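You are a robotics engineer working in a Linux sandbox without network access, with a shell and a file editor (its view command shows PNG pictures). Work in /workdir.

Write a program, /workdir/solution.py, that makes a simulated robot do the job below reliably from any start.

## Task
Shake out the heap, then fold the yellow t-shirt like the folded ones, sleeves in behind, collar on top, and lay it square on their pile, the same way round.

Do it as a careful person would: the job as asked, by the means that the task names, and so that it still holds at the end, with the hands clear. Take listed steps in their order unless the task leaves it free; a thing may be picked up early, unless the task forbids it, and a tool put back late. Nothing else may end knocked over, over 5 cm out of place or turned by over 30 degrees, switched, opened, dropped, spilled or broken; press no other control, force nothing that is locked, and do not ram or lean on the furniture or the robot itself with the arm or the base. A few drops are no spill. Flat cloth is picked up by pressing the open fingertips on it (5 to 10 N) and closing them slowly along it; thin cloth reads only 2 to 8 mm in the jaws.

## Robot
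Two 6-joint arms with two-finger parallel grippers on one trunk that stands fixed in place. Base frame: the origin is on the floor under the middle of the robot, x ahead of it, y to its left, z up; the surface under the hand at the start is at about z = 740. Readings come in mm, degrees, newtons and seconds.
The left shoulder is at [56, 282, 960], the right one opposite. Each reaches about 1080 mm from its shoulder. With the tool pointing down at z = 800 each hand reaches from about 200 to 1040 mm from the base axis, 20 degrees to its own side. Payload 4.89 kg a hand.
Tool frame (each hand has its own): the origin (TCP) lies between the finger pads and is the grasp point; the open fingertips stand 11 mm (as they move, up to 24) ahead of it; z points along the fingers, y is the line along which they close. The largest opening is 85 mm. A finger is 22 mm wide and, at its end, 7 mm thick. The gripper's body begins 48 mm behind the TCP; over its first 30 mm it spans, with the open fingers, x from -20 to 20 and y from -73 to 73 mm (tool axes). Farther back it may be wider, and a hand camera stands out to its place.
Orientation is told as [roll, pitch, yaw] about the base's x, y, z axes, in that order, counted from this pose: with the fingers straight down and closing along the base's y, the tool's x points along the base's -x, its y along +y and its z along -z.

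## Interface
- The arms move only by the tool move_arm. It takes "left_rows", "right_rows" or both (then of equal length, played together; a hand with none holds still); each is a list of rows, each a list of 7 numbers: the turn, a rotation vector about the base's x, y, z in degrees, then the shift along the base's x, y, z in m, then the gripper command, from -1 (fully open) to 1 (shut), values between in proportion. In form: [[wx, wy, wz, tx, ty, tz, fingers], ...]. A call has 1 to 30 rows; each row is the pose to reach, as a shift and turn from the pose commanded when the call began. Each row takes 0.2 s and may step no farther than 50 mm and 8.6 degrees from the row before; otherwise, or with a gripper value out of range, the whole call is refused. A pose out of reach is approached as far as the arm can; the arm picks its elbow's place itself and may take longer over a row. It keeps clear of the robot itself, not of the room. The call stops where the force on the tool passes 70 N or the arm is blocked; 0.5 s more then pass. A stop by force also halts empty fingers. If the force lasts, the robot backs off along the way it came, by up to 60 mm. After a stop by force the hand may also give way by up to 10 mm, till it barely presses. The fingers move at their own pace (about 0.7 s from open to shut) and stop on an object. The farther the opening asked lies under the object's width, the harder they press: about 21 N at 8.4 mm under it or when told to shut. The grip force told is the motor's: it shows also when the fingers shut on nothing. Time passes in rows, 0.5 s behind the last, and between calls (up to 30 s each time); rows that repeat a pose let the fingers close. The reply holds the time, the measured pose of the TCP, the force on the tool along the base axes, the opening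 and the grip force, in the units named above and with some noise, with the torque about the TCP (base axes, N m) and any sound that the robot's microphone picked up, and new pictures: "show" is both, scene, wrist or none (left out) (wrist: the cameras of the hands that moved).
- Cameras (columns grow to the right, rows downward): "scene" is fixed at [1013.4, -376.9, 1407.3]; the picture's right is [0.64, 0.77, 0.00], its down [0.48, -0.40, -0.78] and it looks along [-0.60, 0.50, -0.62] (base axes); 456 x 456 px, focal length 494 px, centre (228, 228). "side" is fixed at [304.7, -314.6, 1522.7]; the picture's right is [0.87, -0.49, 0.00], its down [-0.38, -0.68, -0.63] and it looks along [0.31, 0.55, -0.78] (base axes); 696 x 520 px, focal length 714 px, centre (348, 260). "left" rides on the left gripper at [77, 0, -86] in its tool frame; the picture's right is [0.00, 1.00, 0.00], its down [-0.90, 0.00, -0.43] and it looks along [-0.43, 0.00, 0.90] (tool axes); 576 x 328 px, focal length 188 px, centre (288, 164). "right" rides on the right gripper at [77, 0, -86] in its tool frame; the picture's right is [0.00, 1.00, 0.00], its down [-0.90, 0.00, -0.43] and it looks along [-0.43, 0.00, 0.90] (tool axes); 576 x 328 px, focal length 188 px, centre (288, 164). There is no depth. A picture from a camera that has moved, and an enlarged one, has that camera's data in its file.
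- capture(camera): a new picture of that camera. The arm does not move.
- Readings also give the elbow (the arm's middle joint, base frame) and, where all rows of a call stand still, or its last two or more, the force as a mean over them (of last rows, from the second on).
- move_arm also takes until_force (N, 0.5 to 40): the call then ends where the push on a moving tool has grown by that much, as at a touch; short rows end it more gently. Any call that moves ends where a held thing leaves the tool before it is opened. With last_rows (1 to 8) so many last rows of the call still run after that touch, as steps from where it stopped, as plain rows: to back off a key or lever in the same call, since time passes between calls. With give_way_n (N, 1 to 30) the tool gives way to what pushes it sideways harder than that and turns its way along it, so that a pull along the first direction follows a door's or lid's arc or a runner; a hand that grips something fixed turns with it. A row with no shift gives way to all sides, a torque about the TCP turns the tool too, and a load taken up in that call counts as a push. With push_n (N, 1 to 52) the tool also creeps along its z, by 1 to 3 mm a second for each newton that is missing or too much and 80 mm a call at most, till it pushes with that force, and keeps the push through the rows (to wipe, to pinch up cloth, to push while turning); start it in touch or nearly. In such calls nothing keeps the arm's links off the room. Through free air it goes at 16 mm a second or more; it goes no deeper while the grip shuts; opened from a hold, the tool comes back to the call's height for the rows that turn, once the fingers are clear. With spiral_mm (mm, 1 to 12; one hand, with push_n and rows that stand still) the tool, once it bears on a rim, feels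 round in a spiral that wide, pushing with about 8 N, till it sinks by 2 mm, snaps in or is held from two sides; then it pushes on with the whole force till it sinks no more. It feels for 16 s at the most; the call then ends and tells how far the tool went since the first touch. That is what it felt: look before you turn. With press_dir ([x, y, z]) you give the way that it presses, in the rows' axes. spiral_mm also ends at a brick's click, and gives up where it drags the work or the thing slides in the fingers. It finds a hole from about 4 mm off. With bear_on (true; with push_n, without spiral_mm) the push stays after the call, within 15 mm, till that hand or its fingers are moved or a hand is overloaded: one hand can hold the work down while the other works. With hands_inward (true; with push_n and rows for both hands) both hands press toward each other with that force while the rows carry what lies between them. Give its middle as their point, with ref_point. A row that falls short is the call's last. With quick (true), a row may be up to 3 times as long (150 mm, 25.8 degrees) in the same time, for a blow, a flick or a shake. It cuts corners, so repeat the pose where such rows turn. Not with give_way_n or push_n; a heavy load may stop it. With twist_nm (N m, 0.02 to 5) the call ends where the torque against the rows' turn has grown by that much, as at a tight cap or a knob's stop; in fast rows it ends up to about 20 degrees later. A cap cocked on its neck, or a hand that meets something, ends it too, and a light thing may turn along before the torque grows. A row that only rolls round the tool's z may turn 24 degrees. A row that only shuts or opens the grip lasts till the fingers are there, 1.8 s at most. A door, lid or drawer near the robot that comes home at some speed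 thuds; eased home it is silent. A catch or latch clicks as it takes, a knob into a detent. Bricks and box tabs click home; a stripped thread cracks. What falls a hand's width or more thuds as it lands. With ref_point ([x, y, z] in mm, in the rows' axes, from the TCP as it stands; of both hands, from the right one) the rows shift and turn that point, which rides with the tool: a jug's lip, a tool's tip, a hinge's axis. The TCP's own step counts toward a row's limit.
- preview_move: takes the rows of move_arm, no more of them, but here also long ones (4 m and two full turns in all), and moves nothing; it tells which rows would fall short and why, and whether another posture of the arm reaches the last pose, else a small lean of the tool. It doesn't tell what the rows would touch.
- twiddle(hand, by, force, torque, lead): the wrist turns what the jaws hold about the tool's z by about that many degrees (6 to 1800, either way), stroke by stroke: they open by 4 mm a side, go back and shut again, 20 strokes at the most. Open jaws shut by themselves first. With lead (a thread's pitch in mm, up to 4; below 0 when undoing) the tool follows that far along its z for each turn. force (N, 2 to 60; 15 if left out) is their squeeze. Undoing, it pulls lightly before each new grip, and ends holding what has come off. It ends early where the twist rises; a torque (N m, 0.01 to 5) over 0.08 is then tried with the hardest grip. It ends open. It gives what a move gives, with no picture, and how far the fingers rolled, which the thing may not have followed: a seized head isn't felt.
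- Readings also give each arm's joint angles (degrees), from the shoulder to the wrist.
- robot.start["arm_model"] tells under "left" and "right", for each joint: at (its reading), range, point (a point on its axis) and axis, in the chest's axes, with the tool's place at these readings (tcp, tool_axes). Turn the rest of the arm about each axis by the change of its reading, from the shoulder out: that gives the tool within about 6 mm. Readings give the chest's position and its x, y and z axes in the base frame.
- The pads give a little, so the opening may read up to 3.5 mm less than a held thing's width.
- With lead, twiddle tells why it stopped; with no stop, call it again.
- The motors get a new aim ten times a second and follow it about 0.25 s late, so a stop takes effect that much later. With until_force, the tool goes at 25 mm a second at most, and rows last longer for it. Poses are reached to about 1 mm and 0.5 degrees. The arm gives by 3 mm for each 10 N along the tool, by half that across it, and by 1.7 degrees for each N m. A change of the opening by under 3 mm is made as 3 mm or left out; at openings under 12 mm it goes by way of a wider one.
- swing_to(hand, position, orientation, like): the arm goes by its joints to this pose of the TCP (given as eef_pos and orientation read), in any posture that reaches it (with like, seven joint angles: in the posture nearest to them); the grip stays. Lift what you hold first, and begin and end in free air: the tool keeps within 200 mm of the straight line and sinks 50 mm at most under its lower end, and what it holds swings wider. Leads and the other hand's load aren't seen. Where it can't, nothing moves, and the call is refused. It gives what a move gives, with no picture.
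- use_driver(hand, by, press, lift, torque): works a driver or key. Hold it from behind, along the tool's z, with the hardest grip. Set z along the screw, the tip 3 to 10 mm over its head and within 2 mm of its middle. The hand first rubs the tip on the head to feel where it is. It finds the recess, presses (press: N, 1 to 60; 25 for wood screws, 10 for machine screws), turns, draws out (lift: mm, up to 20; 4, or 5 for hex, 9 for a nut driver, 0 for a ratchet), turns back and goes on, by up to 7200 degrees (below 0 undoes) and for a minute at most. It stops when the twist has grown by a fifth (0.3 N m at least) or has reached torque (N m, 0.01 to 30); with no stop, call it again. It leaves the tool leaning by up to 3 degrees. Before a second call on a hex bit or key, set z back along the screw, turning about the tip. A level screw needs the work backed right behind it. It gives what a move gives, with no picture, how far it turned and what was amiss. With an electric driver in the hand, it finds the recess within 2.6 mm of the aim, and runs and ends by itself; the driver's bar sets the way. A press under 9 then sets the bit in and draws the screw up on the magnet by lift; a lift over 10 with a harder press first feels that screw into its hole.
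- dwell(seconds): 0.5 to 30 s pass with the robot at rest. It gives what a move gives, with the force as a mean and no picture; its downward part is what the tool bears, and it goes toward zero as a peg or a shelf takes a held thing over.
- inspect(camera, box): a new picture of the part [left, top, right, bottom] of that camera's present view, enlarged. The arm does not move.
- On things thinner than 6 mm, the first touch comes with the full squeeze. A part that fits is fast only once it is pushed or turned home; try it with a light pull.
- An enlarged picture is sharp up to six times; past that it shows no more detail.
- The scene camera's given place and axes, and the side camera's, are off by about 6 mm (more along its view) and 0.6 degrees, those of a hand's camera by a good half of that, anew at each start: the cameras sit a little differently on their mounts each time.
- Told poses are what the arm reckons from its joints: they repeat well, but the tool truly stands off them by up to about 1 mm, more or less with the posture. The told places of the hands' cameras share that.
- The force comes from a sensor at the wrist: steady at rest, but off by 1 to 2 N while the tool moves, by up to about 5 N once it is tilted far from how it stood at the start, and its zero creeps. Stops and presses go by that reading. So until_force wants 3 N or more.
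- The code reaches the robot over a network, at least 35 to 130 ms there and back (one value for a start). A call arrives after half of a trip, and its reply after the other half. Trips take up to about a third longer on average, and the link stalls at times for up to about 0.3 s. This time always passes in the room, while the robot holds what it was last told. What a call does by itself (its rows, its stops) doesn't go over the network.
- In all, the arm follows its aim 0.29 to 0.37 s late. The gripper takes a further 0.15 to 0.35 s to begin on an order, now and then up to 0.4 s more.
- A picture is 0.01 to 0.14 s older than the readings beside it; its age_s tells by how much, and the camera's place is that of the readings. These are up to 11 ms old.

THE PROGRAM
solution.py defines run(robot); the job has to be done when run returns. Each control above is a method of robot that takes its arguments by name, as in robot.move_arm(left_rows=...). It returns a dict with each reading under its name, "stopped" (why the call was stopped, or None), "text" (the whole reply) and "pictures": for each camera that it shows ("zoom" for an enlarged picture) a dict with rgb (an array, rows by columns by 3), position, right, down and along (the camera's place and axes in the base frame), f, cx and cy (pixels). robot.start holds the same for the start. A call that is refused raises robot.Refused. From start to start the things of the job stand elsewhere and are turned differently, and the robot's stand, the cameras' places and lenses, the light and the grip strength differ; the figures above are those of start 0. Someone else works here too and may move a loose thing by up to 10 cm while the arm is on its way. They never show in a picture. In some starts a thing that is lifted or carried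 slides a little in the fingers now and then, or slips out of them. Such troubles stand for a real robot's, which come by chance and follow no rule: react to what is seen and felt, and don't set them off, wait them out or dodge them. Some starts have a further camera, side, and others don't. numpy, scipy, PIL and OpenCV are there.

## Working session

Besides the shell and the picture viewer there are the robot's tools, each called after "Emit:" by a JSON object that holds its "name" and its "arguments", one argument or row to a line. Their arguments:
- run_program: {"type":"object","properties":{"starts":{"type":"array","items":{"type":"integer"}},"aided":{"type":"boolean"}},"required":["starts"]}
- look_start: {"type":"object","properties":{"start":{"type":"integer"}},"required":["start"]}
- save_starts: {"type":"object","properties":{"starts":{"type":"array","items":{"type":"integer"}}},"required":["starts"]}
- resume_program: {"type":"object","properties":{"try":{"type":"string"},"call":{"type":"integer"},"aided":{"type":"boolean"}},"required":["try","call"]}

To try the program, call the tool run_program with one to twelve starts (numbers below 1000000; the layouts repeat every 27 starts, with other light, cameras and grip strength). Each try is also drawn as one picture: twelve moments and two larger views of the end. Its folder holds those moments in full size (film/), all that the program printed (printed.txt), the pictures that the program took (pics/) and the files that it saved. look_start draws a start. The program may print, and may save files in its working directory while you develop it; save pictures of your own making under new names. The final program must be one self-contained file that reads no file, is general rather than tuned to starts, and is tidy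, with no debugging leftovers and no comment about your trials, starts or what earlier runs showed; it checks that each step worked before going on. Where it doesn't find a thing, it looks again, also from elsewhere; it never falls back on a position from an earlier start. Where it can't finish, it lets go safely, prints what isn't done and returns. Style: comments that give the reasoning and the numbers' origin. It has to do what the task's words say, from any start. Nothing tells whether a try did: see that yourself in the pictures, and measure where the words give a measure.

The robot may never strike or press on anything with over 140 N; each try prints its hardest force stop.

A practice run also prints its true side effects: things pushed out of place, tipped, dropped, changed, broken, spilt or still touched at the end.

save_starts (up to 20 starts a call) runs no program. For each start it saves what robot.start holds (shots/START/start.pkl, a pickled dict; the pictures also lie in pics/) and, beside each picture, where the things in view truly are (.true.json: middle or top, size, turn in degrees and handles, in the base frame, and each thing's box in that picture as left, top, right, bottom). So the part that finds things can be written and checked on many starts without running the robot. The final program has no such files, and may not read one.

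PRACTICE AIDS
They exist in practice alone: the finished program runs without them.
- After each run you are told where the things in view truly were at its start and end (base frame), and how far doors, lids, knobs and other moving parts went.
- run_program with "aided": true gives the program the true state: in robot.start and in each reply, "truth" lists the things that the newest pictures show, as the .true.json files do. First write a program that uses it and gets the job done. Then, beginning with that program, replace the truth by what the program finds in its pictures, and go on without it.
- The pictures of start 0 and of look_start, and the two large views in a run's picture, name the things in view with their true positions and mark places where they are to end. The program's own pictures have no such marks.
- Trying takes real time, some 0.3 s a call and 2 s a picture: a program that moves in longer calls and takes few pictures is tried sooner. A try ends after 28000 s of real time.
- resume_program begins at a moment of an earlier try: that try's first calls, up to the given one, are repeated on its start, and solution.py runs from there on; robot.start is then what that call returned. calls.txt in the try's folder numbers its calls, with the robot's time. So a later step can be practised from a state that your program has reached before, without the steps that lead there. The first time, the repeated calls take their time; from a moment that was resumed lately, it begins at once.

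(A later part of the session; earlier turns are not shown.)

```bash
cd /workdir && cat dev/src/a_base.py
```

```text
"""Folds the yellow t-shirt and lays it on the pile of folded ones.

Lengths are mm, angles degrees, forces N. Each garment has its own frame: v runs towards its collar,
u to the right of that.
"""
from collections import namedtuple

import cv2
import numpy as np
from scipy.optimize import least_squares
from scipy.spatial import cKDTree
from scipy.spatial.transform import Rotation

UP = np.array([0., 0., 1.])
HANDS = ('left', 'right')
OPEN = 85.              # the jaws' largest opening
TABLE_TOLD = 740.       # the height given for the top; a touch measures it


class Trouble(Exception):
    """A step did not work and cannot be put right."""


# ---------------------------------------------------------------- geometry

def wrap(angle):
    return (angle + 180.) % 360. - 180.


def turn(axis, angle):
    return Rotation.from_rotvec(np.radians(angle) * np.asarray(axis) / np.linalg.norm(axis)).as_matrix()


def down(yaw):
    """Tool axes with the fingers down. They close across the heading yaw; the camera trails behind."""
    return turn(UP, yaw) @ np.diag([-1., 1., -1.])


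def heading(vector):
    return np.degrees(np.arctan2(vector[1], vector[0]))


class Frame:
    """A place on the table, with v along the heading yaw."""

    def __init__(self, origin, yaw):
        self.origin = np.array([origin[0], origin[1], 0.])
        self.yaw = wrap(yaw)
        self.v = turn(UP, yaw)[:, 0]
        self.u = np.cross(self.v, UP)

    def __call__(self, u, v, z=0.):
        return self.origin + u * self.u + v * self.v + z * UP

    def local(self, points):
        return (np.asarray(points)[..., :2] - self.origin[:2]) @ np.stack([self.u[:2], self.v[:2]], 1)

    def world(self, points):
        return self.origin[:2] + np.asarray(points) @ np.stack([self.u[:2], self.v[:2]])

    def moved(self, u=0., v=0., yaw=0.):
        return Frame(self(u, v), self.yaw + yaw)


# ---------------------------------------------------------------- arms

# tip is the point midway between the fingertips, since it is they that meet the table and the cloth.
Pose = namedtuple('Pose', 'tip axes gap')

# From the arm model: each arm turns about an upright axis here, and its wrist lies 134 mm inboard of it.
ARM_BASE = {'left': np.array([60., 420., 960.]), 'right': np.array([60., -420., 960.])}
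WRIST_ASIDE = {'left': -134., 'right': 134.}
ARM_LENGTH = 803.       # upper arm and forearm make 817; the rest keeps the elbow from locking


def overhang(gap):
    """How far the fingertips stand ahead of the TCP: 11 when open, 24 when shut, on links 57 long."""
    return np.sqrt(57.15 ** 2 - (gap / 2 - 5) ** 2) - 32.9


def tcp(pose):
    return pose.tip - overhang(pose.gap) * pose.axes[:, 2]


def shortfall(hand, pose):
    """By how much the arm is too short for the pose; below zero it reaches."""
    along = pose.axes[:, 2]
    wrist = tcp(pose) - 242. * along - ARM_BASE[hand]       # the last two axes cross 242 behind the TCP
    swing = np.radians(heading(wrist)) - np.arcsin(WRIST_ASIDE[hand] / max(np.hypot(*wrist[:2]), 135.))
    ahead = np.array([np.cos(swing), np.sin(swing), 0.])
    link = np.cross(along, np.cross(UP, ahead))
    forearm_end = wrist - 100. * link / np.linalg.norm(link)    # and the forearm ends 100 from there
    return np.hypot(forearm_end @ ahead, forearm_end[2]) - ARM_LENGTH


class Arms:
    """Plays paths of poses as rows, and keeps track of the commanded pose that rows count from."""

    def __init__(self, robot):
        self.robot = robot
        self.reading = robot.start
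        self.aim = {}
        for hand in HANDS:
            holding = self.reading[hand + '_finger_force'] > 2
            self.aim[hand] = self.measured(hand, 0. if holding else min(self.gap(hand), OPEN))

    def gap(self, hand):
        return self.reading[hand + '_finger_gap']

    def force(self, hand):
        return np.array(self.reading[hand + '_ft_force'])

    def measured(self, hand, gap=None):
        gap = self.aim[hand].gap if gap is None else gap
        axes = Rotation.from_euler('xyz', self.reading[hand + '_orientation'], degrees=True).as_matrix() @ down(0)
        return Pose(np.array(self.reading[hand + '_eef_pos']) + overhang(gap) * axes[:, 2], axes, gap)

    def shifted(self, hand, by=0., gap=None):
        aim = self.aim[hand]
        return Pose(aim.tip + by, aim.axes, aim.gap if gap is None else gap)

    def move(self, ways, step=44., **options):
        """Takes the hands through their lists of poses, in step with each other and at most step a row.

        Returns whether they got to the end.
        """
        at = {hand: self.aim[hand] for hand in ways}
        rows = []
        for index in range(max(len(way) for way in ways.values())):
            to = {hand: way[min(index, len(way) - 1)] for hand, way in ways.items()}
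            turns = {hand: Rotation.from_matrix(to[hand].axes @ at[hand].axes.T).as_rotvec() for hand in ways}
            count = max(max(np.linalg.norm(to[hand].tip - at[hand].tip) / step,
                            np.linalg.norm(tcp(to[hand]) - tcp(at[hand])) / 47.,
                            np.degrees(np.linalg.norm(turns[hand])) / 8.4, 1.) for hand in ways)
            for part in np.linspace(0, 1, int(np.ceil(count - 1e-6)) + 1)[1:]:
                rows.append({hand: Pose(at[hand].tip + part * (to[hand].tip - at[hand].tip),
                                        Rotation.from_rotvec(part * turns[hand]).as_matrix() @ at[hand].axes,
                                        at[hand].gap + part * (to[hand].gap - at[hand].gap)) for hand in ways})
            at = to
        return all(self._play(rows[first:first + 30], options) for first in range(0, len(rows), 30))

    def _play(self, rows, options):
        call = {}
        for hand in rows[0]:
            aim = self.aim[hand]
            call[hand + '_rows'] = [
                [*Rotation.from_matrix(row[hand].axes @ aim.axes.T).as_rotvec(degrees=True).tolist(),
                 *((tcp(row[hand]) - tcp(aim)) / 1000).tolist(),
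                 float(np.clip(1 - 2 * row[hand].gap / OPEN, -1, 1))] for row in rows]
        self.reading = self.robot.move_arm(**call, **options)
        arrived = not self.reading['stopped']
        for hand, goal in rows[-1].items():
            here = self.measured(hand, goal.gap)
            miss = np.linalg.norm(here.tip - goal.tip)
            if 'push_n' not in options and miss > 8:
                arrived = False
            # After a stop or a push the commanded pose is where the tool got to. High above the table
            # nothing bends the arm, so the reading also clears what error has gathered in the aim.
            free = here.tip[2] > TABLE_TOLD + 150
            self.aim[hand] = here if free or not arrived or 'push_n' in options else goal
        return arrived

    def go(self, ways, step=44., **options):
        if not self.move(ways, step, **options):
            raise Trouble('an arm did not get where it was sent: %s' % (self.reading['stopped'] or 'out of reach'))

    def travel(self, goals, height):
        """Moves the hands to their goals through free air, at this height or above."""
        ways = {}
        for hand, goal in goals.items():
            aim = self.aim[hand]
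            level = max(height, min(aim.tip[2], goal.tip[2]))
            start, end = (np.r_[tip[:2], max(tip[2], level)] for tip in (aim.tip, goal.tip))
            # The last joint has its ends behind the hand, so a wide turn goes by way of the heading ahead.
            yaws = [heading(np.cross(axes[:, 1], UP)) for axes in (aim.axes, goal.axes)]
            halfway = Rotation.from_matrix([aim.axes, goal.axes]).mean().as_matrix()
            if abs(yaws[0] - yaws[1]) > 120:
                halfway = down(np.mean(yaws))
            ways[hand] = [Pose(start, aim.axes, aim.gap), Pose((start + end) / 2, halfway, goal.gap),
                          Pose(end, goal.axes, goal.gap), goal]
        self.go(ways)

    def touch(self, hand, depth, force=4.):
        """Lowers the hand by at most depth till it bears on something; returns the fingertips' height."""
        if self.move({hand: [self.shifted(hand, -depth * UP)]}, step=4., until_force=force):
            raise Trouble('the fingers met nothing where a surface was expected')
        return self.aim[hand].tip[2]
```

```bash
cd /workdir && cat dev/src/b_vision.py
```

```text
# ---------------------------------------------------------------- seeing

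def mirrored(half):
    return np.array(half + [(-u, v) for u, v in half[::-1]], float)


# Outlines as seen from above, right half, measured in pictures. The open shirt counts from the middle of
# its hem: hem corner, armpit, the cuff's two ends, shoulder seam, collar point, back of the neck.
SHIRT = mirrored([(166.5, 0), (166.5, 263), (203, 250), (260, 338), (145, 408), (53, 450), (25, 436)])
# A folded one counts from its middle: corner of the fold, shoulder, collar point, back of the neck.
FOLDED = mirrored([(40, -110), (76, -105), (84, -95), (89, 0), (90, 86), (62, 98), (48, 109), (20, 101)])


def colours(picture):
    rgb = cv2.GaussianBlur(picture['rgb'].astype('f4'), (0, 0), 0.8) + 4.    # the offset calms dark grain
    return rgb[..., 0], rgb[..., 1], rgb[..., 2]


def yellowness(picture):
    """Above zero on the shirt. Ratios of colours keep in light and shade."""
    r, g, b = colours(picture)
    # The shirt scores about 0.43, the pale top and the wooden floor under 0.15; green has less red.
    return np.minimum((g - b) / g - np.abs(r - g) / r - 0.26, (r - g) / r + 0.02)


def coolness(picture):
    """Above zero on the folded shirt that tops the pile: red is its weakest colour, by about 0.3."""
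    r, g, b = colours(picture)
    return np.minimum((g - r) / g - 0.16, (g - b) / g - 0.05)


def on_level(picture, pixels, z):
    """Where the rays through these pixels meet the height z."""
    rays = (np.array(picture['along'])
            + np.outer(pixels[:, 0] - picture['cx'], picture['right']) / picture['f']
            + np.outer(pixels[:, 1] - picture['cy'], picture['down']) / picture['f'])
    eye = np.array(picture['position'])
    return eye[:2] + rays[:, :2] * ((z - eye[2]) / np.minimum(rays[:, 2:], -0.05))


def clear_view(picture, wrist=True):
    """The pixels that show the room. A hand's own fingers come up to 0.14 focal lengths below the centre."""
    clear = np.zeros(picture['rgb'].shape[:2], bool)
    clear[1:-1, 1:-1] = True
    if wrist:
        clear[int(picture['cy'] + 0.14 * picture['f']):] = False
    return clear


# edge and pixels hold the patch's true outline, on the table and in the picture; whole tells that nothing hides any part of it.
Patch = namedtuple('Patch', 'middle area edge pixels whole')


def patches(picture, score, clear, z, least=4000.):
    """The patches where score is above zero, as they would lie at height z, the largest first."""
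    fine = 3        # outlines are traced at a third of a pixel
    mask = cv2.resize(score, None, fx=fine, fy=fine, interpolation=cv2.INTER_LINEAR) > 0
    clear = cv2.resize(clear.astype('u1'), None, fx=fine, fy=fine, interpolation=cv2.INTER_NEAREST)
    # Specks go; and as blurred rim pixels fail the colour test, the rest grows by two thirds of a pixel.
    mask = cv2.dilate(cv2.erode(mask.astype('u1'), np.ones((7, 7), 'u1')), np.ones((11, 11), 'u1')) & clear
    inner = cv2.erode(clear, np.ones((7, 7), 'u1'))
    found = []
    for contour in cv2.findContours(mask, cv2.RETR_EXTERNAL, cv2.CHAIN_APPROX_NONE)[0]:
        traced = contour[::2, 0]
        pixels = (traced + 0.5) / fine
        points = on_level(picture, pixels, z)
        moments = cv2.moments(points.astype('f4'))
        if moments['m00'] > least:
            true = inner[traced[:, 1], traced[:, 0]] > 0
            middle = np.array([moments['m10'], moments['m01']]) / moments['m00']
            found.append(Patch(middle, moments['m00'], points[true], pixels[true], bool(true.all())))
    return sorted(found, key=lambda patch: -patch.area)


def along_outline(outline):
    """Points every 2 mm along a polygon, and its normals there."""
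    points, normals = [], []
    for start, end in zip(outline, np.roll(outline, -1, 0)):
        length = np.linalg.norm(end - start)
        parts = np.arange(0, length, 2.) / length
        points.append(start + np.outer(parts, end - start))
        normals.append(np.tile([end[1] - start[1], start[0] - end[0]], (len(parts), 1)) / length)
    return np.concatenate(points), np.concatenate(normals)


# share is the part of the seen edge that lies on the outline, cover the part of the outline that is seen.
Fit = namedtuple('Fit', 'frame share cover error')


def fit_outline(edge, outline, guesses, near=8.):
    """Shifts and turns the outline onto the edge points, from each guess, and returns the best."""
    points, normals = along_outline(outline)
    tree = cKDTree(points)
    some = edge[::max(1, len(edge) // 300)]
    fits = []
    for frame in guesses:
        for scale in np.geomspace(80, 4, 16):       # far points count less and less
            seen = frame.local(some)
            distance, index = tree.query(seen)
            normal = normals[index]
            weight = 1 / (1 + (distance / scale) ** 2)
            slopes = np.c_[normal, (seen[:, 0] * normal[:, 1] - seen[:, 1] * normal[:, 0]) / 100] * weight[:, None]
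            gaps = np.sum((seen - points[index]) * normal, 1) * weight
            du, dv, dturn = np.linalg.solve(slopes.T @ slopes + 0.5 * np.eye(3), slopes.T @ gaps)
            frame = frame.moved(du, dv, np.degrees(dturn / 100))
        seen = frame.local(edge)
        distance = tree.query(seen)[0]
        fits.append(Fit(frame, np.mean(distance < near), np.mean(cKDTree(seen).query(points)[0] < near),
                        np.mean(np.minimum(distance, 2 * near))))
    return min(fits, key=lambda fit: fit.error)


def fit_anyhow(patch, outline):
    """Fits the outline to the patch whichever way round it lies."""
    middle = cv2.moments(outline.astype('f4'))
    back = -middle['m01'] / middle['m00']
    return fit_outline(patch.edge, outline, [Frame(patch.middle, yaw).moved(v=back) for yaw in range(0, 360, 30)])


def remounted(picture, mount):
    """The picture's data for a camera that sits off by mount: a shift and a turn in its own axes."""
    axes = np.array([picture['right'], picture['down'], picture['along']]).T
    right, down_, along = (axes @ Rotation.from_rotvec(mount[3:], degrees=True).as_matrix()).T
    return dict(picture, position=picture['position'] + axes @ mount[:3], right=right, down=down_, along=along)


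def fit_mount(views, frame, z):
    """Finds the camera's mount with which all views, pairs of picture and pixels, show one and the same shirt.

    Returns the mount and the mean distance of the seen edges from the shirt's outline.
    """
    points, normals = along_outline(SHIRT)
    tree = cKDTree(points)
    likely = np.array([4., 4., 6., 0.4, 0.4, 0.4])      # how far off a hand's camera is said to be

    def gaps(x):
        edge = np.concatenate([on_level(remounted(picture, x[3:]), pixels[::2], z) for picture, pixels in views])
        seen = frame.moved(*x[:3]).local(edge)
        index = tree.query(seen)[1]
        return np.sum((seen - points[index]) * normals[index], 1)

    # Neighbouring edge points err together, so each counts as if it were unsure by 6 mm.
    x = least_squares(lambda x: np.r_[gaps(x) / 6., x[3:] / likely], np.zeros(9), loss='soft_l1',
                      x_scale=np.r_[1., 1., 0.2, likely], max_nfev=40).x
    return x[3:], np.abs(gaps(x)).mean()


# The outline of a partly folded shirt, in a frame along its middle line that starts at its straight end.
# widths are those at the straight end and at the collar's; bulge is the most that sticks out of its sides.
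Shape = namedtuple('Shape', 'frame length widths bulge')


def straight_side(points):
    """The line u = a + b v through the points, little swayed by a few that stick out."""
    slopes = np.c_[np.ones(len(points)), points[:, 1]]
    line = np.array([np.median(points[:, 0]), 0.])
    for scale in (20., 10., 5., 3., 3.):
        weight = 1 / (1 + ((points[:, 0] - slopes @ line) / scale) ** 2)
        line = np.linalg.lstsq(slopes * weight[:, None], points[:, 0] * weight, rcond=None)[0]
    return line


def sides(seen, low, high):
    """The leftmost and the rightmost of the edge points seen, in slices of 8 mm from v = low to high."""
    slices = [seen[np.abs(seen[:, 1] - v) < 4] for v in np.arange(low, high, 8.)]
    slices = [part for part in slices if len(part)]
    if len(slices) < 4:
        raise Trouble('the shirt has lost its shape')
    return (np.array([part[part[:, 0].argmin()] for part in slices]),
            np.array([part[part[:, 0].argmax()] for part in slices]))


def measure_shape(patch, yaw):
    """Measures a shirt with its sides folded in, whose collar points roughly along yaw."""
    frame = Frame(patch.middle, yaw)
    for _ in range(4):
        seen = frame.local(patch.edge)
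        # The corners are rounded and the shoulders slope, so the sides are taken between them.
        left, right = sides(seen, seen[:, 1].min() + 20, seen[:, 1].max() - 35)
        offset, slope = (straight_side(left) + straight_side(right)) / 2
        frame = frame.moved(u=offset, yaw=-np.degrees(np.arctan(slope)))
    seen = frame.local(patch.edge)
    end = seen[(np.abs(seen[:, 0]) < 65) & (seen[:, 1] < 0), 1]
    frame = frame.moved(v=np.median(end) if len(end) else seen[:, 1].min())
    seen = frame.local(patch.edge)
    length = seen[:, 1].max()
    left, right = sides(seen, 20, length - 35)
    half = (straight_side(right) - straight_side(left)) / 2
    bulge = np.max(np.abs(seen[:, 0]) - half[0] - half[1] * seen[:, 1])
    return Shape(frame, length, 2 * (half[0] + half[1] * np.array([20, length - 35])), bulge)
```

```bash
cd /workdir && cat dev/src/c_job.py; echo ------; cat dev/src/z_dbg.py; echo -----; cat dev/src/t2.py
```

```text
# ---------------------------------------------------------------- the job

PARK = Pose(np.array([430., 330., 950.]), down(0), OPEN)    # the left hand, out of the right camera's way
SURVEY = [(550., -100.), (650., -450.), (450., 200.), (400., -500.)]    # these views cover all within reach

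FOLD_AT_HEM = 82.       # half the folded width; the hem's half is narrower so that it hides under the other
FOLD_AT_COLLAR = 93.
HEM_SHORT = 24.         # the hem stops this far short of the collar points, behind the shoulders
GRIP_APART = 66.        # the folded shirt is held this far to either side of its middle
GRIP_DEPTH = 28.


class Job:
    def __init__(self, robot):
        self.robot = robot
        self.arms = Arms(robot)
        self.mount = np.zeros(6)
        self.table = TABLE_TOLD
        self.pile_top = TABLE_TOLD + 42.    # two shirts, until a touch tells

    # ------------------------------------------------------------ looking

    def picture(self):
        return remounted(self.robot.capture(camera='right')['pictures']['right'], self.mount)

    def look(self, spot, yaw, height):
        """Pictures the spot with the right hand's camera from this far above the table."""
        # The camera trails 77 behind the TCP and 97 above the open fingertips. The view clear of the
        # fingers runs from 0.29 heights behind it to 0.65 ahead.
        tip = Frame(spot, yaw)(0, 77 - 0.17 * height, self.table + height - 97)
        goal = Pose(tip, down(yaw), OPEN)
        while shortfall('right', goal) > 0:
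            goal = goal._replace(tip=goal.tip + 10 * Frame(tip, heading(ARM_BASE['right'] - tip)).v)
        self.arms.travel({'left': PARK, 'right': goal}, self.table + 120)
        return self.picture()

    def find(self, score, z, areas, spot, yaw, height):
        """Looks for a patch of a colour and size till all of it is in view: at spot, if given, then all round."""
        def fitting(picture):
            return [patch for patch in patches(picture, score(picture), clear_view(picture), z)
                    if (areas[0] if patch.whole else 0) < patch.area < areas[1]
                    and np.linalg.norm(patch.middle) < 1250]

        spots = [spot]
        if spot is None:
            found = [patch for hand in HANDS for patch in fitting(self.robot.start['pictures'][hand])]
            spots = [patch.middle for patch in sorted(found, key=lambda patch: np.linalg.norm(patch.middle))[:2]]
        best = None, None
        for spot in spots + SURVEY:
            for higher in range(0, 561 - height, 70):
                picture = self.look(spot, yaw, height + higher)
                found = fitting(picture)
                if not found:
                    break
                patch = min(found, key=lambda patch: np.linalg.norm(patch.middle - spot[:2]) / patch.area)
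                if patch.whole:
                    return picture, patch
                spot, best = patch.middle, (picture, patch)
            if best[1] and best[1].area > areas[0]:
                break
        return best

    def see_shirt(self, spot, yaw, height, thick=2.):
        picture, patch = self.find(yellowness, self.table + thick, (15e3, 25e4), spot, yaw, height)
        if patch is None:
            raise Trouble('the yellow t-shirt is nowhere to be seen')
        return picture, patch

    def see_pile(self, spot, yaw):
        picture, patch = self.find(coolness, self.pile_top - 7, (25e3, 5e4), spot, yaw, 380)
        fit = patch and fit_anyhow(patch, FOLDED)
        if not fit or fit.share < 0.8:
            raise Trouble('the pile of folded shirts is nowhere to be seen')
        note('pile', fit)
        return fit.frame

    def see_open_shirt(self, guess=None):
        for _ in range(3):
            spot, yaw = (None, 0.) if guess is None else (guess(0, 225), wrap(2 * guess.yaw) / 2)
            patch = self.see_shirt(spot, yaw, 540)[1]
            fit = fit_anyhow(patch, SHIRT)
            note('shirt', fit, patch.whole)
            guess = fit.frame
            if patch.whole:
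                break
        return fit

    def calibrate(self, shirt):
        """The open shirt, seen from three sides and two heights, shows how the camera sits on its mount."""
        views = []
        for yaw, height in ((0, 540), (90, 400), (-90, 400)):
            picture = self.look(shirt(0, 225), shirt.yaw + yaw, height)
            found = patches(picture, yellowness(picture), clear_view(picture), self.table + 2)
            views += [(picture, patch.pixels) for patch in found[:1]]
        mount, error = fit_mount(views, shirt, self.table + 2)
        note('mount', mount, error)
        if len(views) == 3 and error < 2.5:
            self.mount = mount

    # ------------------------------------------------------------ handling cloth

    def pinch(self, grips, gap=40.):
        """Takes up the cloth's edge. grips gives each hand the pose at which its shut fingers are to end and
        the way from there to the edge: one finger stays on the cloth while the other sweeps the edge to it.
        """
        def poses(gaps, lift=0.):
            return {hand: [Pose(pose.tip + outward * now / 2 + lift * UP, pose.axes, now) for now in gaps]
                    for hand, (pose, outward) in grips.items()}

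        self.arms.travel({hand: way[0] for hand, way in poses([gap], 50).items()}, self.table + 70)
        self.arms.go(poses([gap], 6), step=20)
        self.arms.go(poses([gap] * 3 + list(np.linspace(gap, 0, 8)[1:]) + [0, 0], 6), push_n=6, press_dir=[0, 0, -1])
        return all(self.arms.gap(hand) > 1.8 for hand in grips)

    def fold_side(self, shirt, side, drag=0.):
        """Folds the side and sleeve over the back; side is -1 for the left and 1 for the right."""
        axes = down(shirt.yaw)
        spots = {'right': (138., 25.), 'left': (218., 328.)}
        ends = {'right': 2 * FOLD_AT_HEM - 138 + 8, 'left': 2 * FOLD_AT_COLLAR - 218 + 22}
        if not self.pinch({hand: (Pose(shirt(side * u, v, self.table), axes, 0), side * shirt.u)
                           for hand, (u, v) in spots.items()}):
            raise Trouble('the fingers did not get hold of the cloth')
        if drag:
            self.arms.go({hand: [Pose(shirt(side * (u + far), v, self.table + 8), axes, 0) for far in (0, drag)]
                          for hand, (u, v) in spots.items()}, step=25)
            shirt = shirt.moved(u=side * drag)
        ways = {}
        for hand, (u, v) in spots.items():
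            middle, half = (u + ends[hand]) / 2, (u - ends[hand]) / 2
            ways[hand] = [Pose(shirt(side * (middle + half * np.cos(np.pi * part)), v,
                                     self.table + 3 + 0.75 * half * np.sin(np.pi * part) + 12 * part),
                               turn(shirt.v, -side * 40 * part) @ axes, 0) for part in np.linspace(0, 1, 15)[1:]]
        self.arms.go(ways)
        self.release({hand: -30 * side * shirt.u + 18 * UP for hand in HANDS})
        return shirt

    def release(self, away, gap=22.):
        """Opens the fingers a little and draws them off the cloth, first by away, then upward."""
        arms = self.arms
        arms.go({hand: [arms.shifted(hand, gap=gap)] * 4
                 + [arms.shifted(hand, by, gap), arms.shifted(hand, 1.3 * by + 45 * UP, gap)]
                 for hand, by in away.items()}, step=14)

    def fold_hem(self, strip):
        frame = strip.frame
        axes = {'left': down(frame.yaw - 90), 'right': down(frame.yaw + 90)}
        across = {'left': -60., 'right': 60.}
        start = 24.
        end = strip.length - HEM_SHORT - start - 22
        if not self.pinch({hand: (Pose(frame(across[hand], start, self.table + 3), axes[hand], 0), -frame.v)
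                           for hand in HANDS}):
            raise Trouble('the fingers did not get hold of the cloth')
        drag = 0.
        while max(shortfall(hand, Pose(frame(across[hand], end + 35 - drag, self.table + 25), axes[hand], 0))
                  for hand in HANDS) > 0 and drag < 120:
            drag += 5
        note('hem drag', drag)
        if drag:
            self.arms.go({hand: [Pose(frame(across[hand], start - far, self.table + 12), axes[hand], 0)
                                 for far in (0, drag)] for hand in HANDS}, step=25)
            frame = frame.moved(v=-drag)
        middle, half = (start + end) / 2, (end - start) / 2
        self.arms.go({hand: [Pose(frame(across[hand], middle - half * np.cos(np.pi * part),
                                        self.table + 3 + 0.65 * half * np.sin(np.pi * part) + 22 * part), axes[hand], 0)
                             for part in np.linspace(0, 1, 23)[1:]] for hand in HANDS})
        self.release({hand: 30 * frame.v + 2 * UP for hand in HANDS}, 24)
        return frame

    def slide(self, start, end, yaw, by, top, force):
        """Presses the open fingers of the right hand on a thing and slides it over the table, turning it by so much."""
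        arms = self.arms
        arms.travel({'right': Pose(np.r_[start[:2], top + 15], down(yaw), OPEN)}, top + 50)
        level = arms.touch('right', 45, force)
        arms.go({'right': [Pose(np.r_[(start + part * (end - start))[:2], level], down(yaw + part * by), OPEN)
                           for part in np.linspace(0, 1, 2 + int(abs(by) / 8.3))[1:]]}, step=10)
        arms.go({'right': [arms.shifted('right', 50 * UP)]}, step=25)
        return level

    @staticmethod
    def hold(hand, frame, u, v, z, lean=42., tip=0., gap=0.):
        """The pose of a hand that holds the fold at (u, v, z); tip turns the hanging cloth towards lying."""
        axes = down(frame.yaw - 90)
        if hand == 'right':
            return Pose(frame(u, v, z), turn(frame.u, tip) @ axes, gap)
        axes = turn(frame.v, -lean) @ axes
        axes = turn(axes[:, 2], tip) @ axes
        return Pose(frame(u, v, z) - 11 * axes[:, 0], axes, gap)

    def laying(self, pile):
        way = [(140, 218, 10), (135, 190, 20), (50, 135, 30), (-40, 60, 45), (-86, 12, 58)]
        return {hand: [self.hold(hand, pile, side * GRIP_APART, v, self.pile_top + z, 56, tip) for v, z, tip in way]
                for hand, side in zip(HANDS, (-1, 1))}

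    def carry(self, bundle, pile):
        frame = bundle.frame.moved(yaw=180)
        sides_ = dict(zip(HANDS, (-GRIP_APART, GRIP_APART)))
        if not self.pinch({hand: (self.hold(hand, frame, u, -GRIP_DEPTH, self.table + 12), frame.v)
                           for hand, u in sides_.items()}, 55):
            raise Trouble('the fingers did not get hold of the cloth')
        self.arms.go({hand: [self.hold(hand, frame, u, -GRIP_DEPTH - 152 * (1 - np.cos(angle)),
                                       self.table + 6 + 250 * np.sin(angle))
                             for angle in np.linspace(0, np.pi / 2, 12)[1:]] for hand, u in sides_.items()})
        ways = self.laying(pile)
        self.arms.go({hand: way[:1] for hand, way in ways.items()}, step=30)
        peek(self, 'hang', pile(0, 140, 900))
        self.arms.go({hand: way[1:] for hand, way in ways.items()}, step=20)
        peek(self, 'laid', pile(0, 0, 800))
        self.release({hand: -45 * pile.v + 5 * UP for hand in HANDS}, 24)

    def see_shape(self, spot, yaw, height, thick, view):
        shape = measure_shape(self.see_shirt(spot, view, height, thick)[1], yaw)
        note('shape', shape)
        return shape

    def do(self):
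        shirt = self.see_open_shirt().frame
        self.calibrate(shirt)
        pile = self.see_pile(None, 0.)
        shirt = self.see_open_shirt(shirt).frame
        drag = 0.
        while shortfall('left', Pose(shirt(240 - drag, 328, self.table), down(shirt.yaw), 40)) > 0:
            drag += 5
        shirt = self.fold_side(shirt, -1, drag)
        self.see_shirt(shirt(0, 225), shirt.yaw, 540)
        peek(self, 'side1', shirt(0, 225, 750), 520)
        shirt = self.fold_side(shirt, 1)
        strip = self.see_shape(shirt(0, 225), shirt.yaw, 380, 6, shirt.yaw + 90)
        peek(self, 'strip', shirt(0, 225, 750), 300)
        frame = self.fold_hem(strip)
        bundle = self.see_shape(frame(0, 335), frame.yaw, 340, 10, frame.yaw)
        peek(self, 'bundle', frame(0, 335, 750), 300)
        middle = bundle.frame(0, 105)
        goal = middle - 50 * bundle.frame.v + 20 * bundle.frame.u
        self.slide(middle, goal, bundle.frame.yaw, -180, self.table + 15, 4)
        home = pile = self.see_pile(pile.origin, pile.yaw - 90)
        near = 0.
        towards = Frame(pile.origin, heading(ARM_BASE['left'] - pile.origin)).v
        while max(shortfall('left', pose) for pose in self.laying(Frame(pile.origin + near * towards, pile.yaw))['left']) > 0:
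            near += 5
        note('near', near)
        if near:
            note('top', self.slide(pile.origin, pile.origin + (near + 10) * towards, pile.yaw - 90, 0, self.pile_top, 8))
            pile = self.see_pile(pile.origin + near * towards, pile.yaw - 90)
        bundle = self.see_shape(goal, bundle.frame.yaw - 175, 340, 10, bundle.frame.yaw - 90)
        peek(self, 'twisted', goal + 750 * UP, 300)
        self.carry(bundle, pile)
        laid = self.see_shape(pile.origin, pile.yaw, 380, self.pile_top + 10 - self.table, pile.yaw - 90)
        peek(self, 'pile', pile(0, 0, 790), 300)
        if near > 20:
            self.slide(pile.origin, home.origin, pile.yaw - 90, 0, self.pile_top + 20, 8)
            laid = self.see_shape(home.origin, pile.yaw, 380, self.pile_top + 10 - self.table, pile.yaw - 90)
            peek(self, 'home', home(0, 0, 790), 300)


def run(robot):
    job = Job(robot)
    try:
        job.do()
    except (Trouble, robot.Refused) as trouble:
        print('Not done:', trouble)
------


# ======================================================== DEBUG
import time as _time
np.set_printoptions(precision=1,suppress=True,linewidth=220)
_T0=_time.time()
_LOG=open('log.txt','w',buffering=1)
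_LAST={}
def log(*a): print(*a,file=_LOG)
def fmt(x):
    if isinstance(x,Frame): return f"F({x.origin[0]:.1f},{x.origin[1]:.1f},{x.yaw:.1f})"
    if isinstance(x,tuple): return '('+' '.join(f"{k}={fmt(v)}" for k,v in zip(getattr(x,'_fields',range(9)),x))+')'
    if isinstance(x,(float,np.floating)): return f"{x:.2f}"
    return str(x)
def note(*a): log('#',*map(fmt,a))
_pic0=None
def peek(job,tag,P,size=380):
    robot=job.robot
    if tag in ('hang','laid'):
        cams=[c for c in ('scene','side') if c in robot.start['pictures']]
        if not PEEK_ALL: return
    else: cams=['right']
    for c in cams:
        r=robot.capture(camera=c) if c!='right' else _LAST['r']; pic=r['pictures'][c]
        uv,z=projp(pic,P); q=size/2*pic['f']/z; H,W=pic['rgb'].shape[:2]
        q=min(q,H/2-1); x=np.clip(uv[0],q,W-q); y=np.clip(uv[1],q,H-q)
        z=robot.inspect(camera=c,box=[int(x-q),int(y-q),int(x+q),int(y+q)])['pictures']['zoom']
        _LAST['n']=_LAST.get('n',0)+1
        cv2.imwrite(f"k{_LAST['n']:02d}_{tag}.png",z['rgb'][:,:,::-1])
    for t in r.get('truth',[]): log('   T',tag,{k:v for k,v in t.items() if k not in ('box','size','foot_top_z','tilt')})
PEEK_ALL=False
def _picture(self):
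    _LAST['r']=self.robot.capture(camera='right'); return remounted(_LAST['r']['pictures']['right'],self.mount)
Job.picture=_picture

_play0=Arms._play
def _play(self,rows,options):
    ok=_play0(self,rows,options); L=self.reading
    s=f"  [{_time.time()-_T0:4.0f}r {L['time_s']:5.1f}s] n={len(rows)} ok={ok} { {k:v for k,v in options.items() if k!='show'} or ''}"
    for h in rows[0]:
        m=self.measured(h)
        s+=f" | {h[0]} tip {m.tip} miss {np.linalg.norm(m.tip-rows[-1][h].tip):.1f} F {np.array(L[h+'_ft_force'])} g {L[h+'_finger_gap']}/{L[h+'_finger_force']} sf {max(shortfall(h,r[h]) for r in rows):.0f}"
    log(s)
    extra=[l for l in L['text'].split('\n') if not l.startswith(('left_','right_','chest','time_s')) and 'joints allow' not in l and 'force on the tool changed' not in l]
    if extra: log('      >>',extra)
    return ok
Arms._play=_play
def truth(reading,name):
    for t in reading.get('truth',[]):
        if name in t['name']: return t
def true_shirt(reading):
    t=truth(reading,'yellow'); c=np.array(t['own_corners']); o=(c[0]+c[1])/2
    return Frame(o,heading(np.array(t['neck'])-o))
def true_pile(reading,name='green'):
    t=truth(reading,name); return t and Frame(t['centre'],t['yaw']+90)
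def rel(A,B): return 'none' if A is None or B is None else f"{A.local(B.origin)} {wrap(B.yaw-A.yaw):.1f}"
def projp(pic,P):
    d=np.asarray(P,float)-np.array(pic['position']); z=d@np.array(pic['along'])
    return np.array([pic['cx']+pic['f']*(d@np.array(pic['right']))/z, pic['cy']+pic['f']*(d@np.array(pic['down']))/z]),z
def zoom(robot,P,size=380,cams=('scene','side')):
    for c in cams:
        if c not in robot.start['pictures'] and c in ('side',): 
            try: pic=robot.capture(camera=c)['pictures'][c]
            except Exception: continue
        pic=robot.start['pictures'][c] if c in ('scene','side') and c in robot.start['pictures'] else robot.capture(camera=c)['pictures'][c]
        uv,z=projp(pic,P); r=size/2*pic['f']/z; H,W=pic['rgb'].shape[:2]
        r=min(r,H/2-1); x=np.clip(uv[0],r,W-r); y=np.clip(uv[1],r,H-r)
        robot.inspect(camera=c,box=[int(x-r),int(y-r),int(x+r),int(y+r)])
def watch(job,tag,P,frame,size=420,cams=('side',)):
    robot=job.robot
    for c in cams:
        r=robot.capture(camera=c); pic=r['pictures'][c]
        uv,z=projp(pic,P); q=size/2*pic['f']/z; H,W=pic['rgb'].shape[:2]
        q=min(q,H/2-1); x=np.clip(uv[0],q,W-q); y=np.clip(uv[1],q,H-q)
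        z=robot.inspect(camera=c,box=[int(x-q),int(y-q),int(x+q),int(y+q)])['pictures']['zoom'] if c in('side','scene') else pic
        _LAST['n']=_LAST.get('n',0)+1
        cv2.imwrite(f"k{_LAST['n']:02d}_{tag}.png",z['rgb'][:,:,::-1])
    tell(r,tag,frame)
def tell(r,tag,frame):
    t=truth(r,'yellow')
    if t:
        c=np.array(t['own_corners']+[t['neck']]); c=np.c_[frame.local(c),c[:,2]].round().astype(int)
        k=np.array(t['corners']); k=frame.local(k).round().astype(int)
        log('   W',tag,'hem',*c[:2].tolist(),'slv',*c[2:4].tolist(),'neck',c[4].tolist(),'top',t['top_z'],'box',*k.tolist(),'pile',rel(frame,true_pile(r)))
-----
def run(robot):
    self=Job(robot); self.pile_top=780
    frame=Frame((711.7,148.3),-131.7+180); pile=Frame((796.5,-370.3),48.8)
    sides_ = dict(zip(HANDS, (-GRIP_APART, GRIP_APART)))
    watch(self,'pinched',frame(0,-100,760),frame,cams=('scene',))
    way={hand: [self.hold(hand, frame, u, -GRIP_DEPTH - 152 * (1 - np.cos(angle)),
                                       self.table + 6 + 250 * np.sin(angle))
                             for angle in np.linspace(0, np.pi / 2, 12)[1:]] for hand, u in sides_.items()}
    self.arms.go({h:w[:6] for h,w in way.items()}); watch(self,'half',frame(0,-150,830),frame,cams=('scene',))
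    self.arms.go({h:w[6:] for h,w in way.items()}); watch(self,'up',frame(0,-180,870),frame,cams=('scene',))
    ways = self.laying(pile)
    self.arms.go({hand: way[:1] for hand, way in ways.items()}, step=30); watch(self,'hang',pile(0,100,870),pile,cams=('side','right'))
    for i in range(1,4):
        self.arms.go({hand: way[i:i+1] for hand, way in ways.items()}, step=20); watch(self,f'lay{i}',pile(0,60,840),pile,cams=('side','right'))
```

Emit:
{"name": "resume_program", "arguments": {
  "try": "016_start3",
  "call": 53,
  "aided": true
}}

```text
start 3: the program ran to its end; ended at 125 s after 24 calls; force stops 0; side effects: kid tee is still touched; picture: runs/017_start3/film.png
truly, at the start (base frame, mm): yellow t-shirt middle [643.0, 23.0, 742.0], its own corners (two of the hem, then the upper outer ends) [[591.0, -257.0, 742.0], [361.0, -16.0, 742.0], [552.0, 285.0, 743.0], [900.0, -80.0, 743.0]], the middle of its top edge [790.0, 163.0, 742.0], 100% lying open; folded green t-shirt middle [796.0, -370.0, 771.0], turned -42.0 degrees; folded blue t-shirt middle [809.0, -365.0, 750.0], turned -44.0 degrees
truly, at the end (base frame, mm): yellow t-shirt middle [821.0, -337.0, 803.0], its own corners (two of the hem, then the upper outer ends) [[827.0, -245.0, 781.0], [910.0, -315.0, 780.0], [831.0, -276.0, 806.0], [874.0, -310.0, 792.0]], the middle of its top edge [889.0, -272.0, 745.0], 26% lying open; folded green t-shirt middle [796.0, -370.0, 771.0], turned -42.0 degrees; folded blue t-shirt middle [809.0, -365.0, 750.0], turned -44.0 degrees
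```

```bash
cd /workdir && cat runs/017_start3/log.txt | cut -c1-260 && cat dev/km.py && python3 dev/km.py 400 all runs/017_start3
```

```text
   W pinched hem [-21, -195, 745] [34, -196, 746] slv [-21, -125, 756] [26, -138, 760] neck [0, -221, 742] top 772.0 box [-91, -15] [-91, -219] [98, -205] [84, -16] pile none
  [ 370r 113.5s] n=6 ok=True  | l tip [615.  126.4 941.3] miss 1.0 F [-0.2 -0.4  0.6] g 2.9/28.6 sf -427 | r tip [707.1  43.6 931.4] miss 3.7 F [-0.9 -0.3 -0.9] g 4.8/33.5 sf -62
   W half hem [-65, -97, 758] [33, -106, 752] slv [-28, -84, 797] [25, -95, 789] neck [-6, -128, 742] top 945.0 box [-109, -119] [91, -130] [87, -70] [-95, -64] pile none
  [ 385r 115.3s] n=5 ok=True  | l tip [ 549.    52.8 1003.7] miss 0.7 F [-0.4 -0.8  0.4] g 2.9/28.3 sf -421 | r tip [640.6 -30.3 996.2] miss 0.7 F [-0.6  0.  -0.9] g 4.8/33.5 sf -85
   W up hem [-67, -190, 820] [43, -187, 815] slv [-30, -173, 850] [18, -191, 837] neck [6, -168, 769] top 1010.0 box [-93, -155] [-99, -220] [71, -226] [95, -174] pile [ 407.7 -330.9] -0.3
  [ 411r 119.2s] n=14 ok=True  | l tip [ 841.7 -227.  1006.3] miss 0.9 F [-0.7 -0.4  0.1] g 2.9/28.6 sf -68 | r tip [ 938.5 -308.5  997.4] miss 0.6 F [-1.7  0.  -1.9] g 4.8/33.5 sf -7
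   W hang hem [-60, 129, 818] [43, 138, 816] slv [-29, 141, 852] [18, 134, 838] neck [7, 158, 772] top 1012.0 box [-90, 170] [-96, 103] [74, 101] [98, 159] pile [-0.6 -0.1] -0.8
  [ 423r 120.5s] n=2 ok=True  | l tip [ 838.1 -232.2  978.9] miss 0.6 F [-0.6 -0.5  0.8] g 2.9/28.6 sf -70 | r tip [ 934.6 -311.8  971. ] miss 1.2 F [-1.4 -1.  -1.6] g 4.8/33.1 sf -32
   W lay1 hem [-60, 127, 790] [43, 137, 788] slv [-28, 138, 824] [18, 132, 810] neck [7, 151, 747] top 985.0 box [-88, 173] [-97, 103] [76, 104] [102, 157] pile [-0.6 -0.1] -0.8
  [ 442r 122.7s] n=6 ok=True  | l tip [ 780.4 -296.7  923. ] miss 0.3 F [ 0.2 -1.1  0.7] g 2.9/28.5 sf -72 | r tip [ 879.4 -376.7  914.8] miss 0.6 F [-1.7 -0.8 -2. ] g 4.8/33.2 sf -74
   W lay2 hem [-62, 115, 760] [47, 121, 760] slv [-33, 124, 793] [19, 114, 782] neck [6, 150, 742] top 928.0 box [-88, 160] [-94, 49] [81, 45] [95, 147] pile [-0.6 -0.1] -0.8
  [ 468r 125.0s] n=7 ok=True  | l tip [ 718.7 -366.1  846.8] miss 0.6 F [-0.4 -0.5  0.9] g 2.9/27.0 sf -61 | r tip [ 820.5 -444.1  840.6] miss 0.9 F [-2.2 -1.2 -2.9] g 4.3/32.4 sf -175
   W lay3 hem [-60, 114, 781] [49, 116, 780] slv [-36, 94, 806] [19, 96, 792] neck [5, 135, 745] top 853.0 box [-94, 146] [-91, -34] [81, -46] [103, 137] pile [-0.6 -0.1] -0.8
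import sys,cv2,numpy as np,glob
# km.py height tags(comma or all) dirs... : one row per run
h=int(sys.argv[1]); tags=sys.argv[2].split(','); rows=[]
for d in sys.argv[3:]:
    ims=[]
    for f in sorted(glob.glob(d+'/k[0-9]*.png')):
        if tags!=['all'] and f[:-4].split('_')[-1] not in tags: continue
        im=cv2.imread(f); H,W=im.shape[:2]
        if W>H*1.2: im=im[:,(W-int(H*1.15))//2:(W+int(H*1.15))//2]
        im=cv2.resize(im,(int(im.shape[1]*h/H),h),interpolation=cv2.INTER_AREA if h<H else cv2.INTER_CUBIC)
        cv2.putText(im,d.split('start')[-1]+' '+f.split('/')[-1][1:-4],(3,14),0,0.5,(0,0,255),1); ims.append(im)
    if ims: rows.append(np.hstack(ims))
per=max(1,1900//max(r.shape[1] for r in rows))
rows=[np.hstack(rows[i:i+per]) for i in range(0,len(rows),per)]
W=max(r.shape[1] for r in rows)
cv2.imwrite('/workdir/dev/o.png',np.vstack([np.pad(r,((0,0),(0,W-r.shape[1]),(0,0))) for r in rows]))
```

View /workdir/dev/o.png

```text
read_image /workdir/dev/o.png failed: ret.returncode=1, ret.stderr=b'convert: the picture is 4876x400 pixels; each side may be at most 4096\n'
```

```bash
cd /workdir && cat > dev/km.py <<'E'
import sys,cv2,numpy as np,glob
# km.py height tags(comma or all) dirs... : one row per run (wrapped)
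h=int(sys.argv[1]); tags=sys.argv[2].split(','); rows=[]
for d in sys.argv[3:]:
    ims=[]
    for f in sorted(glob.glob(d+'/k[0-9]*.png')):
        if tags!=['all'] and f[:-4].split('_')[-1] not in tags: continue
        im=cv2.imread(f); H,W=im.shape[:2]
        if W>H*1.2: im=im[:,(W-int(H*1.15))//2:(W+int(H*1.15))//2]
        im=cv2.resize(im,(int(im.shape[1]*h/H),h),interpolation=cv2.INTER_AREA if h<H else cv2.INTER_CUBIC)
        cv2.putText(im,d.split('start')[-1]+' '+f.split('/')[-1][1:-4],(3,14),0,0.5,(0,0,255),1); ims.append(im)
    row=[]
    for im in ims:
        if sum(i.shape[1] for i in row)+im.shape[1]>2000: rows.append(np.hstack(row)); row=[]
        row.append(im)
    if row: rows.append(np.hstack(row))
per=max(1,1950//max(r.shape[1] for r in rows))
rows=[np.hstack(rows[i:i+per]) for i in range(0,len(rows),per)]
W=max(r.shape[1] for r in rows)
cv2.imwrite('/workdir/dev/o.png',np.vstack([np.pad(r,((0,0),(0,W-r.shape[1]),(0,0))) for r in rows]))
E
python3 dev/km.py 400 all runs/017_start3
```

```text
(no output)
```

View /workdir/dev/o.png

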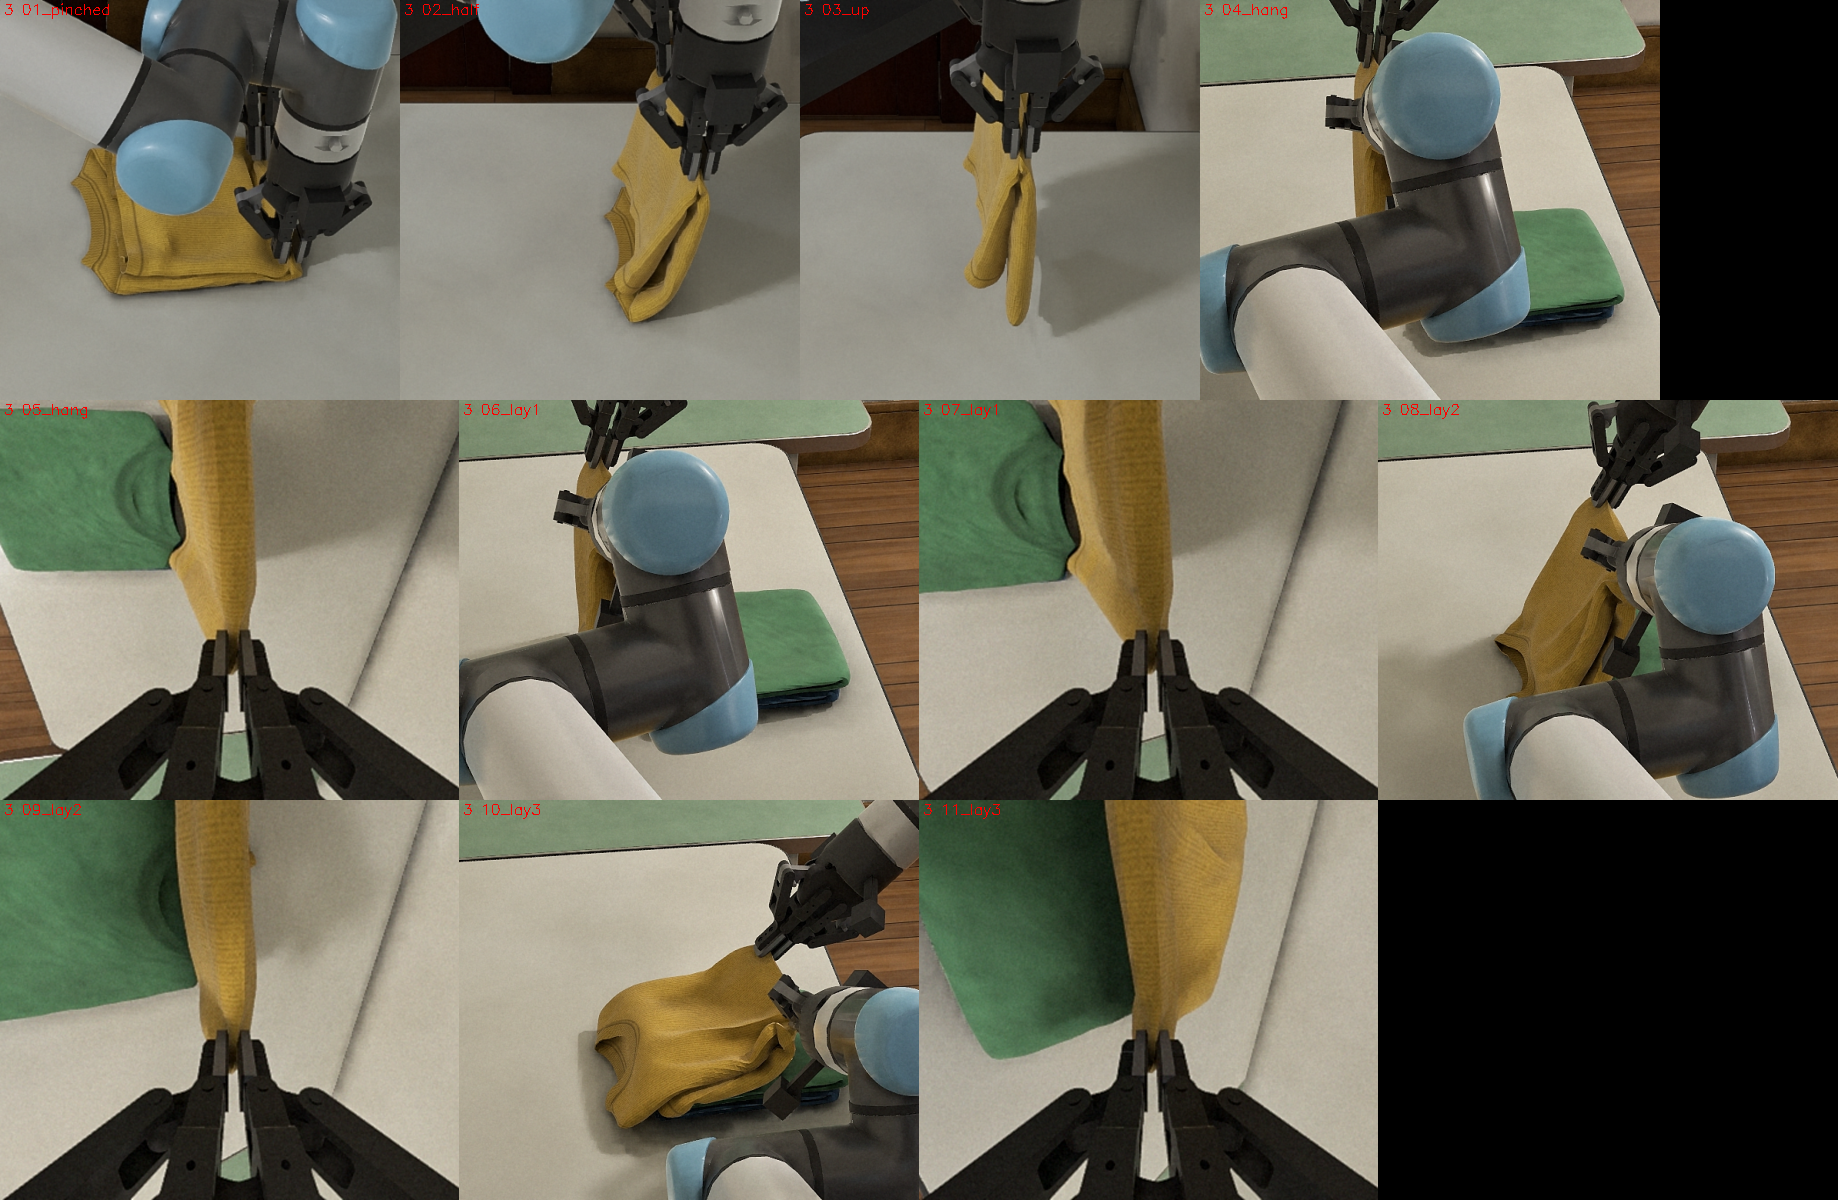

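```bash
cd /workdir && cut -c1-150 runs/016_start3/calls.txt | sed -n 28,60p; grep '#' runs/016_start3/log.txt | cut -c1-200; nproc; free -g | head -2; ls runs/016_start3 runs/017_start3
```

```text
28 54.6 s move_arm
29 58.1 s move_arm
30 61.5 s move_arm
31 65.1 s move_arm
32 65.1 s capture
33 65.2 s inspect
34 68.5 s move_arm
35 69.9 s move_arm
36 73.0 s move_arm
37 78.2 s move_arm
38 81.8 s move_arm
39 85.5 s move_arm
40 85.5 s capture
41 85.6 s inspect
42 88.0 s move_arm
43 90.2 s move_arm
44 95.3 s move_arm
45 96.5 s move_arm
46 100.2 s move_arm
47 100.3 s capture
48 104.0 s move_arm
49 104.0 s capture
50 104.1 s inspect
51 106.8 s move_arm
52 108.2 s move_arm
53 111.4 s move_arm
54 114.3 s move_arm
55 118.8 s move_arm
56 123.2 s move_arm
57 127.9 s move_arm
58 133.1 s move_arm
59 133.1 s capture
60 133.2 s inspect
# shirt (frame=F(478.5,-138.4,43.5) share=1.00 cover=0.90 error=1.51) False
# shirt (frame=F(478.9,-135.5,43.5) share=1.00 cover=1.00 error=1.72) True
# mount [-1.5 -0.4 -2.2  0.3  0.2  0.1] 1.10
# pile (frame=F(795.3,-370.7,48.8) share=1.00 cover=1.00 error=1.18)
# shirt (frame=F(474.7,-137.2,43.5) share=1.00 cover=1.00 error=1.56) True
# shape (frame=F(434.5,-95.5,43.4) length=443.98 widths=[183.  193.9] bulge=1.23)
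# hem drag 0.00
# shape (frame=F(585.2,46.0,43.1) length=230.40 widths=[192.2 192.4] bulge=2.39)
# pile (frame=F(796.5,-370.3,48.8) share=1.00 cover=1.00 error=1.05)
# near 0.00
# shape (frame=F(711.7,148.3,-131.7) length=234.61 widths=[191.2 193.7] bulge=1.24)
# shape (frame=F(729.6,-449.4,50.4) length=226.26 widths=[185.5 214.5] bulge=2.34)
2
               total        used        free      shared  buff/cache   available
Mem:               3           0           3           0           0           3
runs/016_start3:
calls.txt
film
film.png
k01_side1.png
k02_strip.png
k03_bundle.png
k04_twisted.png
k05_pile.png
log.txt
pics
printed.txt
solution.py

runs/017_start3:
calls.txt
film
film.png
k01_pinched.png
k02_half.png
k03_up.png
k04_hang.png
k05_hang.png
k06_lay1.png
k07_lay1.png
k08_lay2.png
k09_lay2.png
k10_lay3.png
k11_lay3.png
log.txt
pics
printed.txt
solution.py
```

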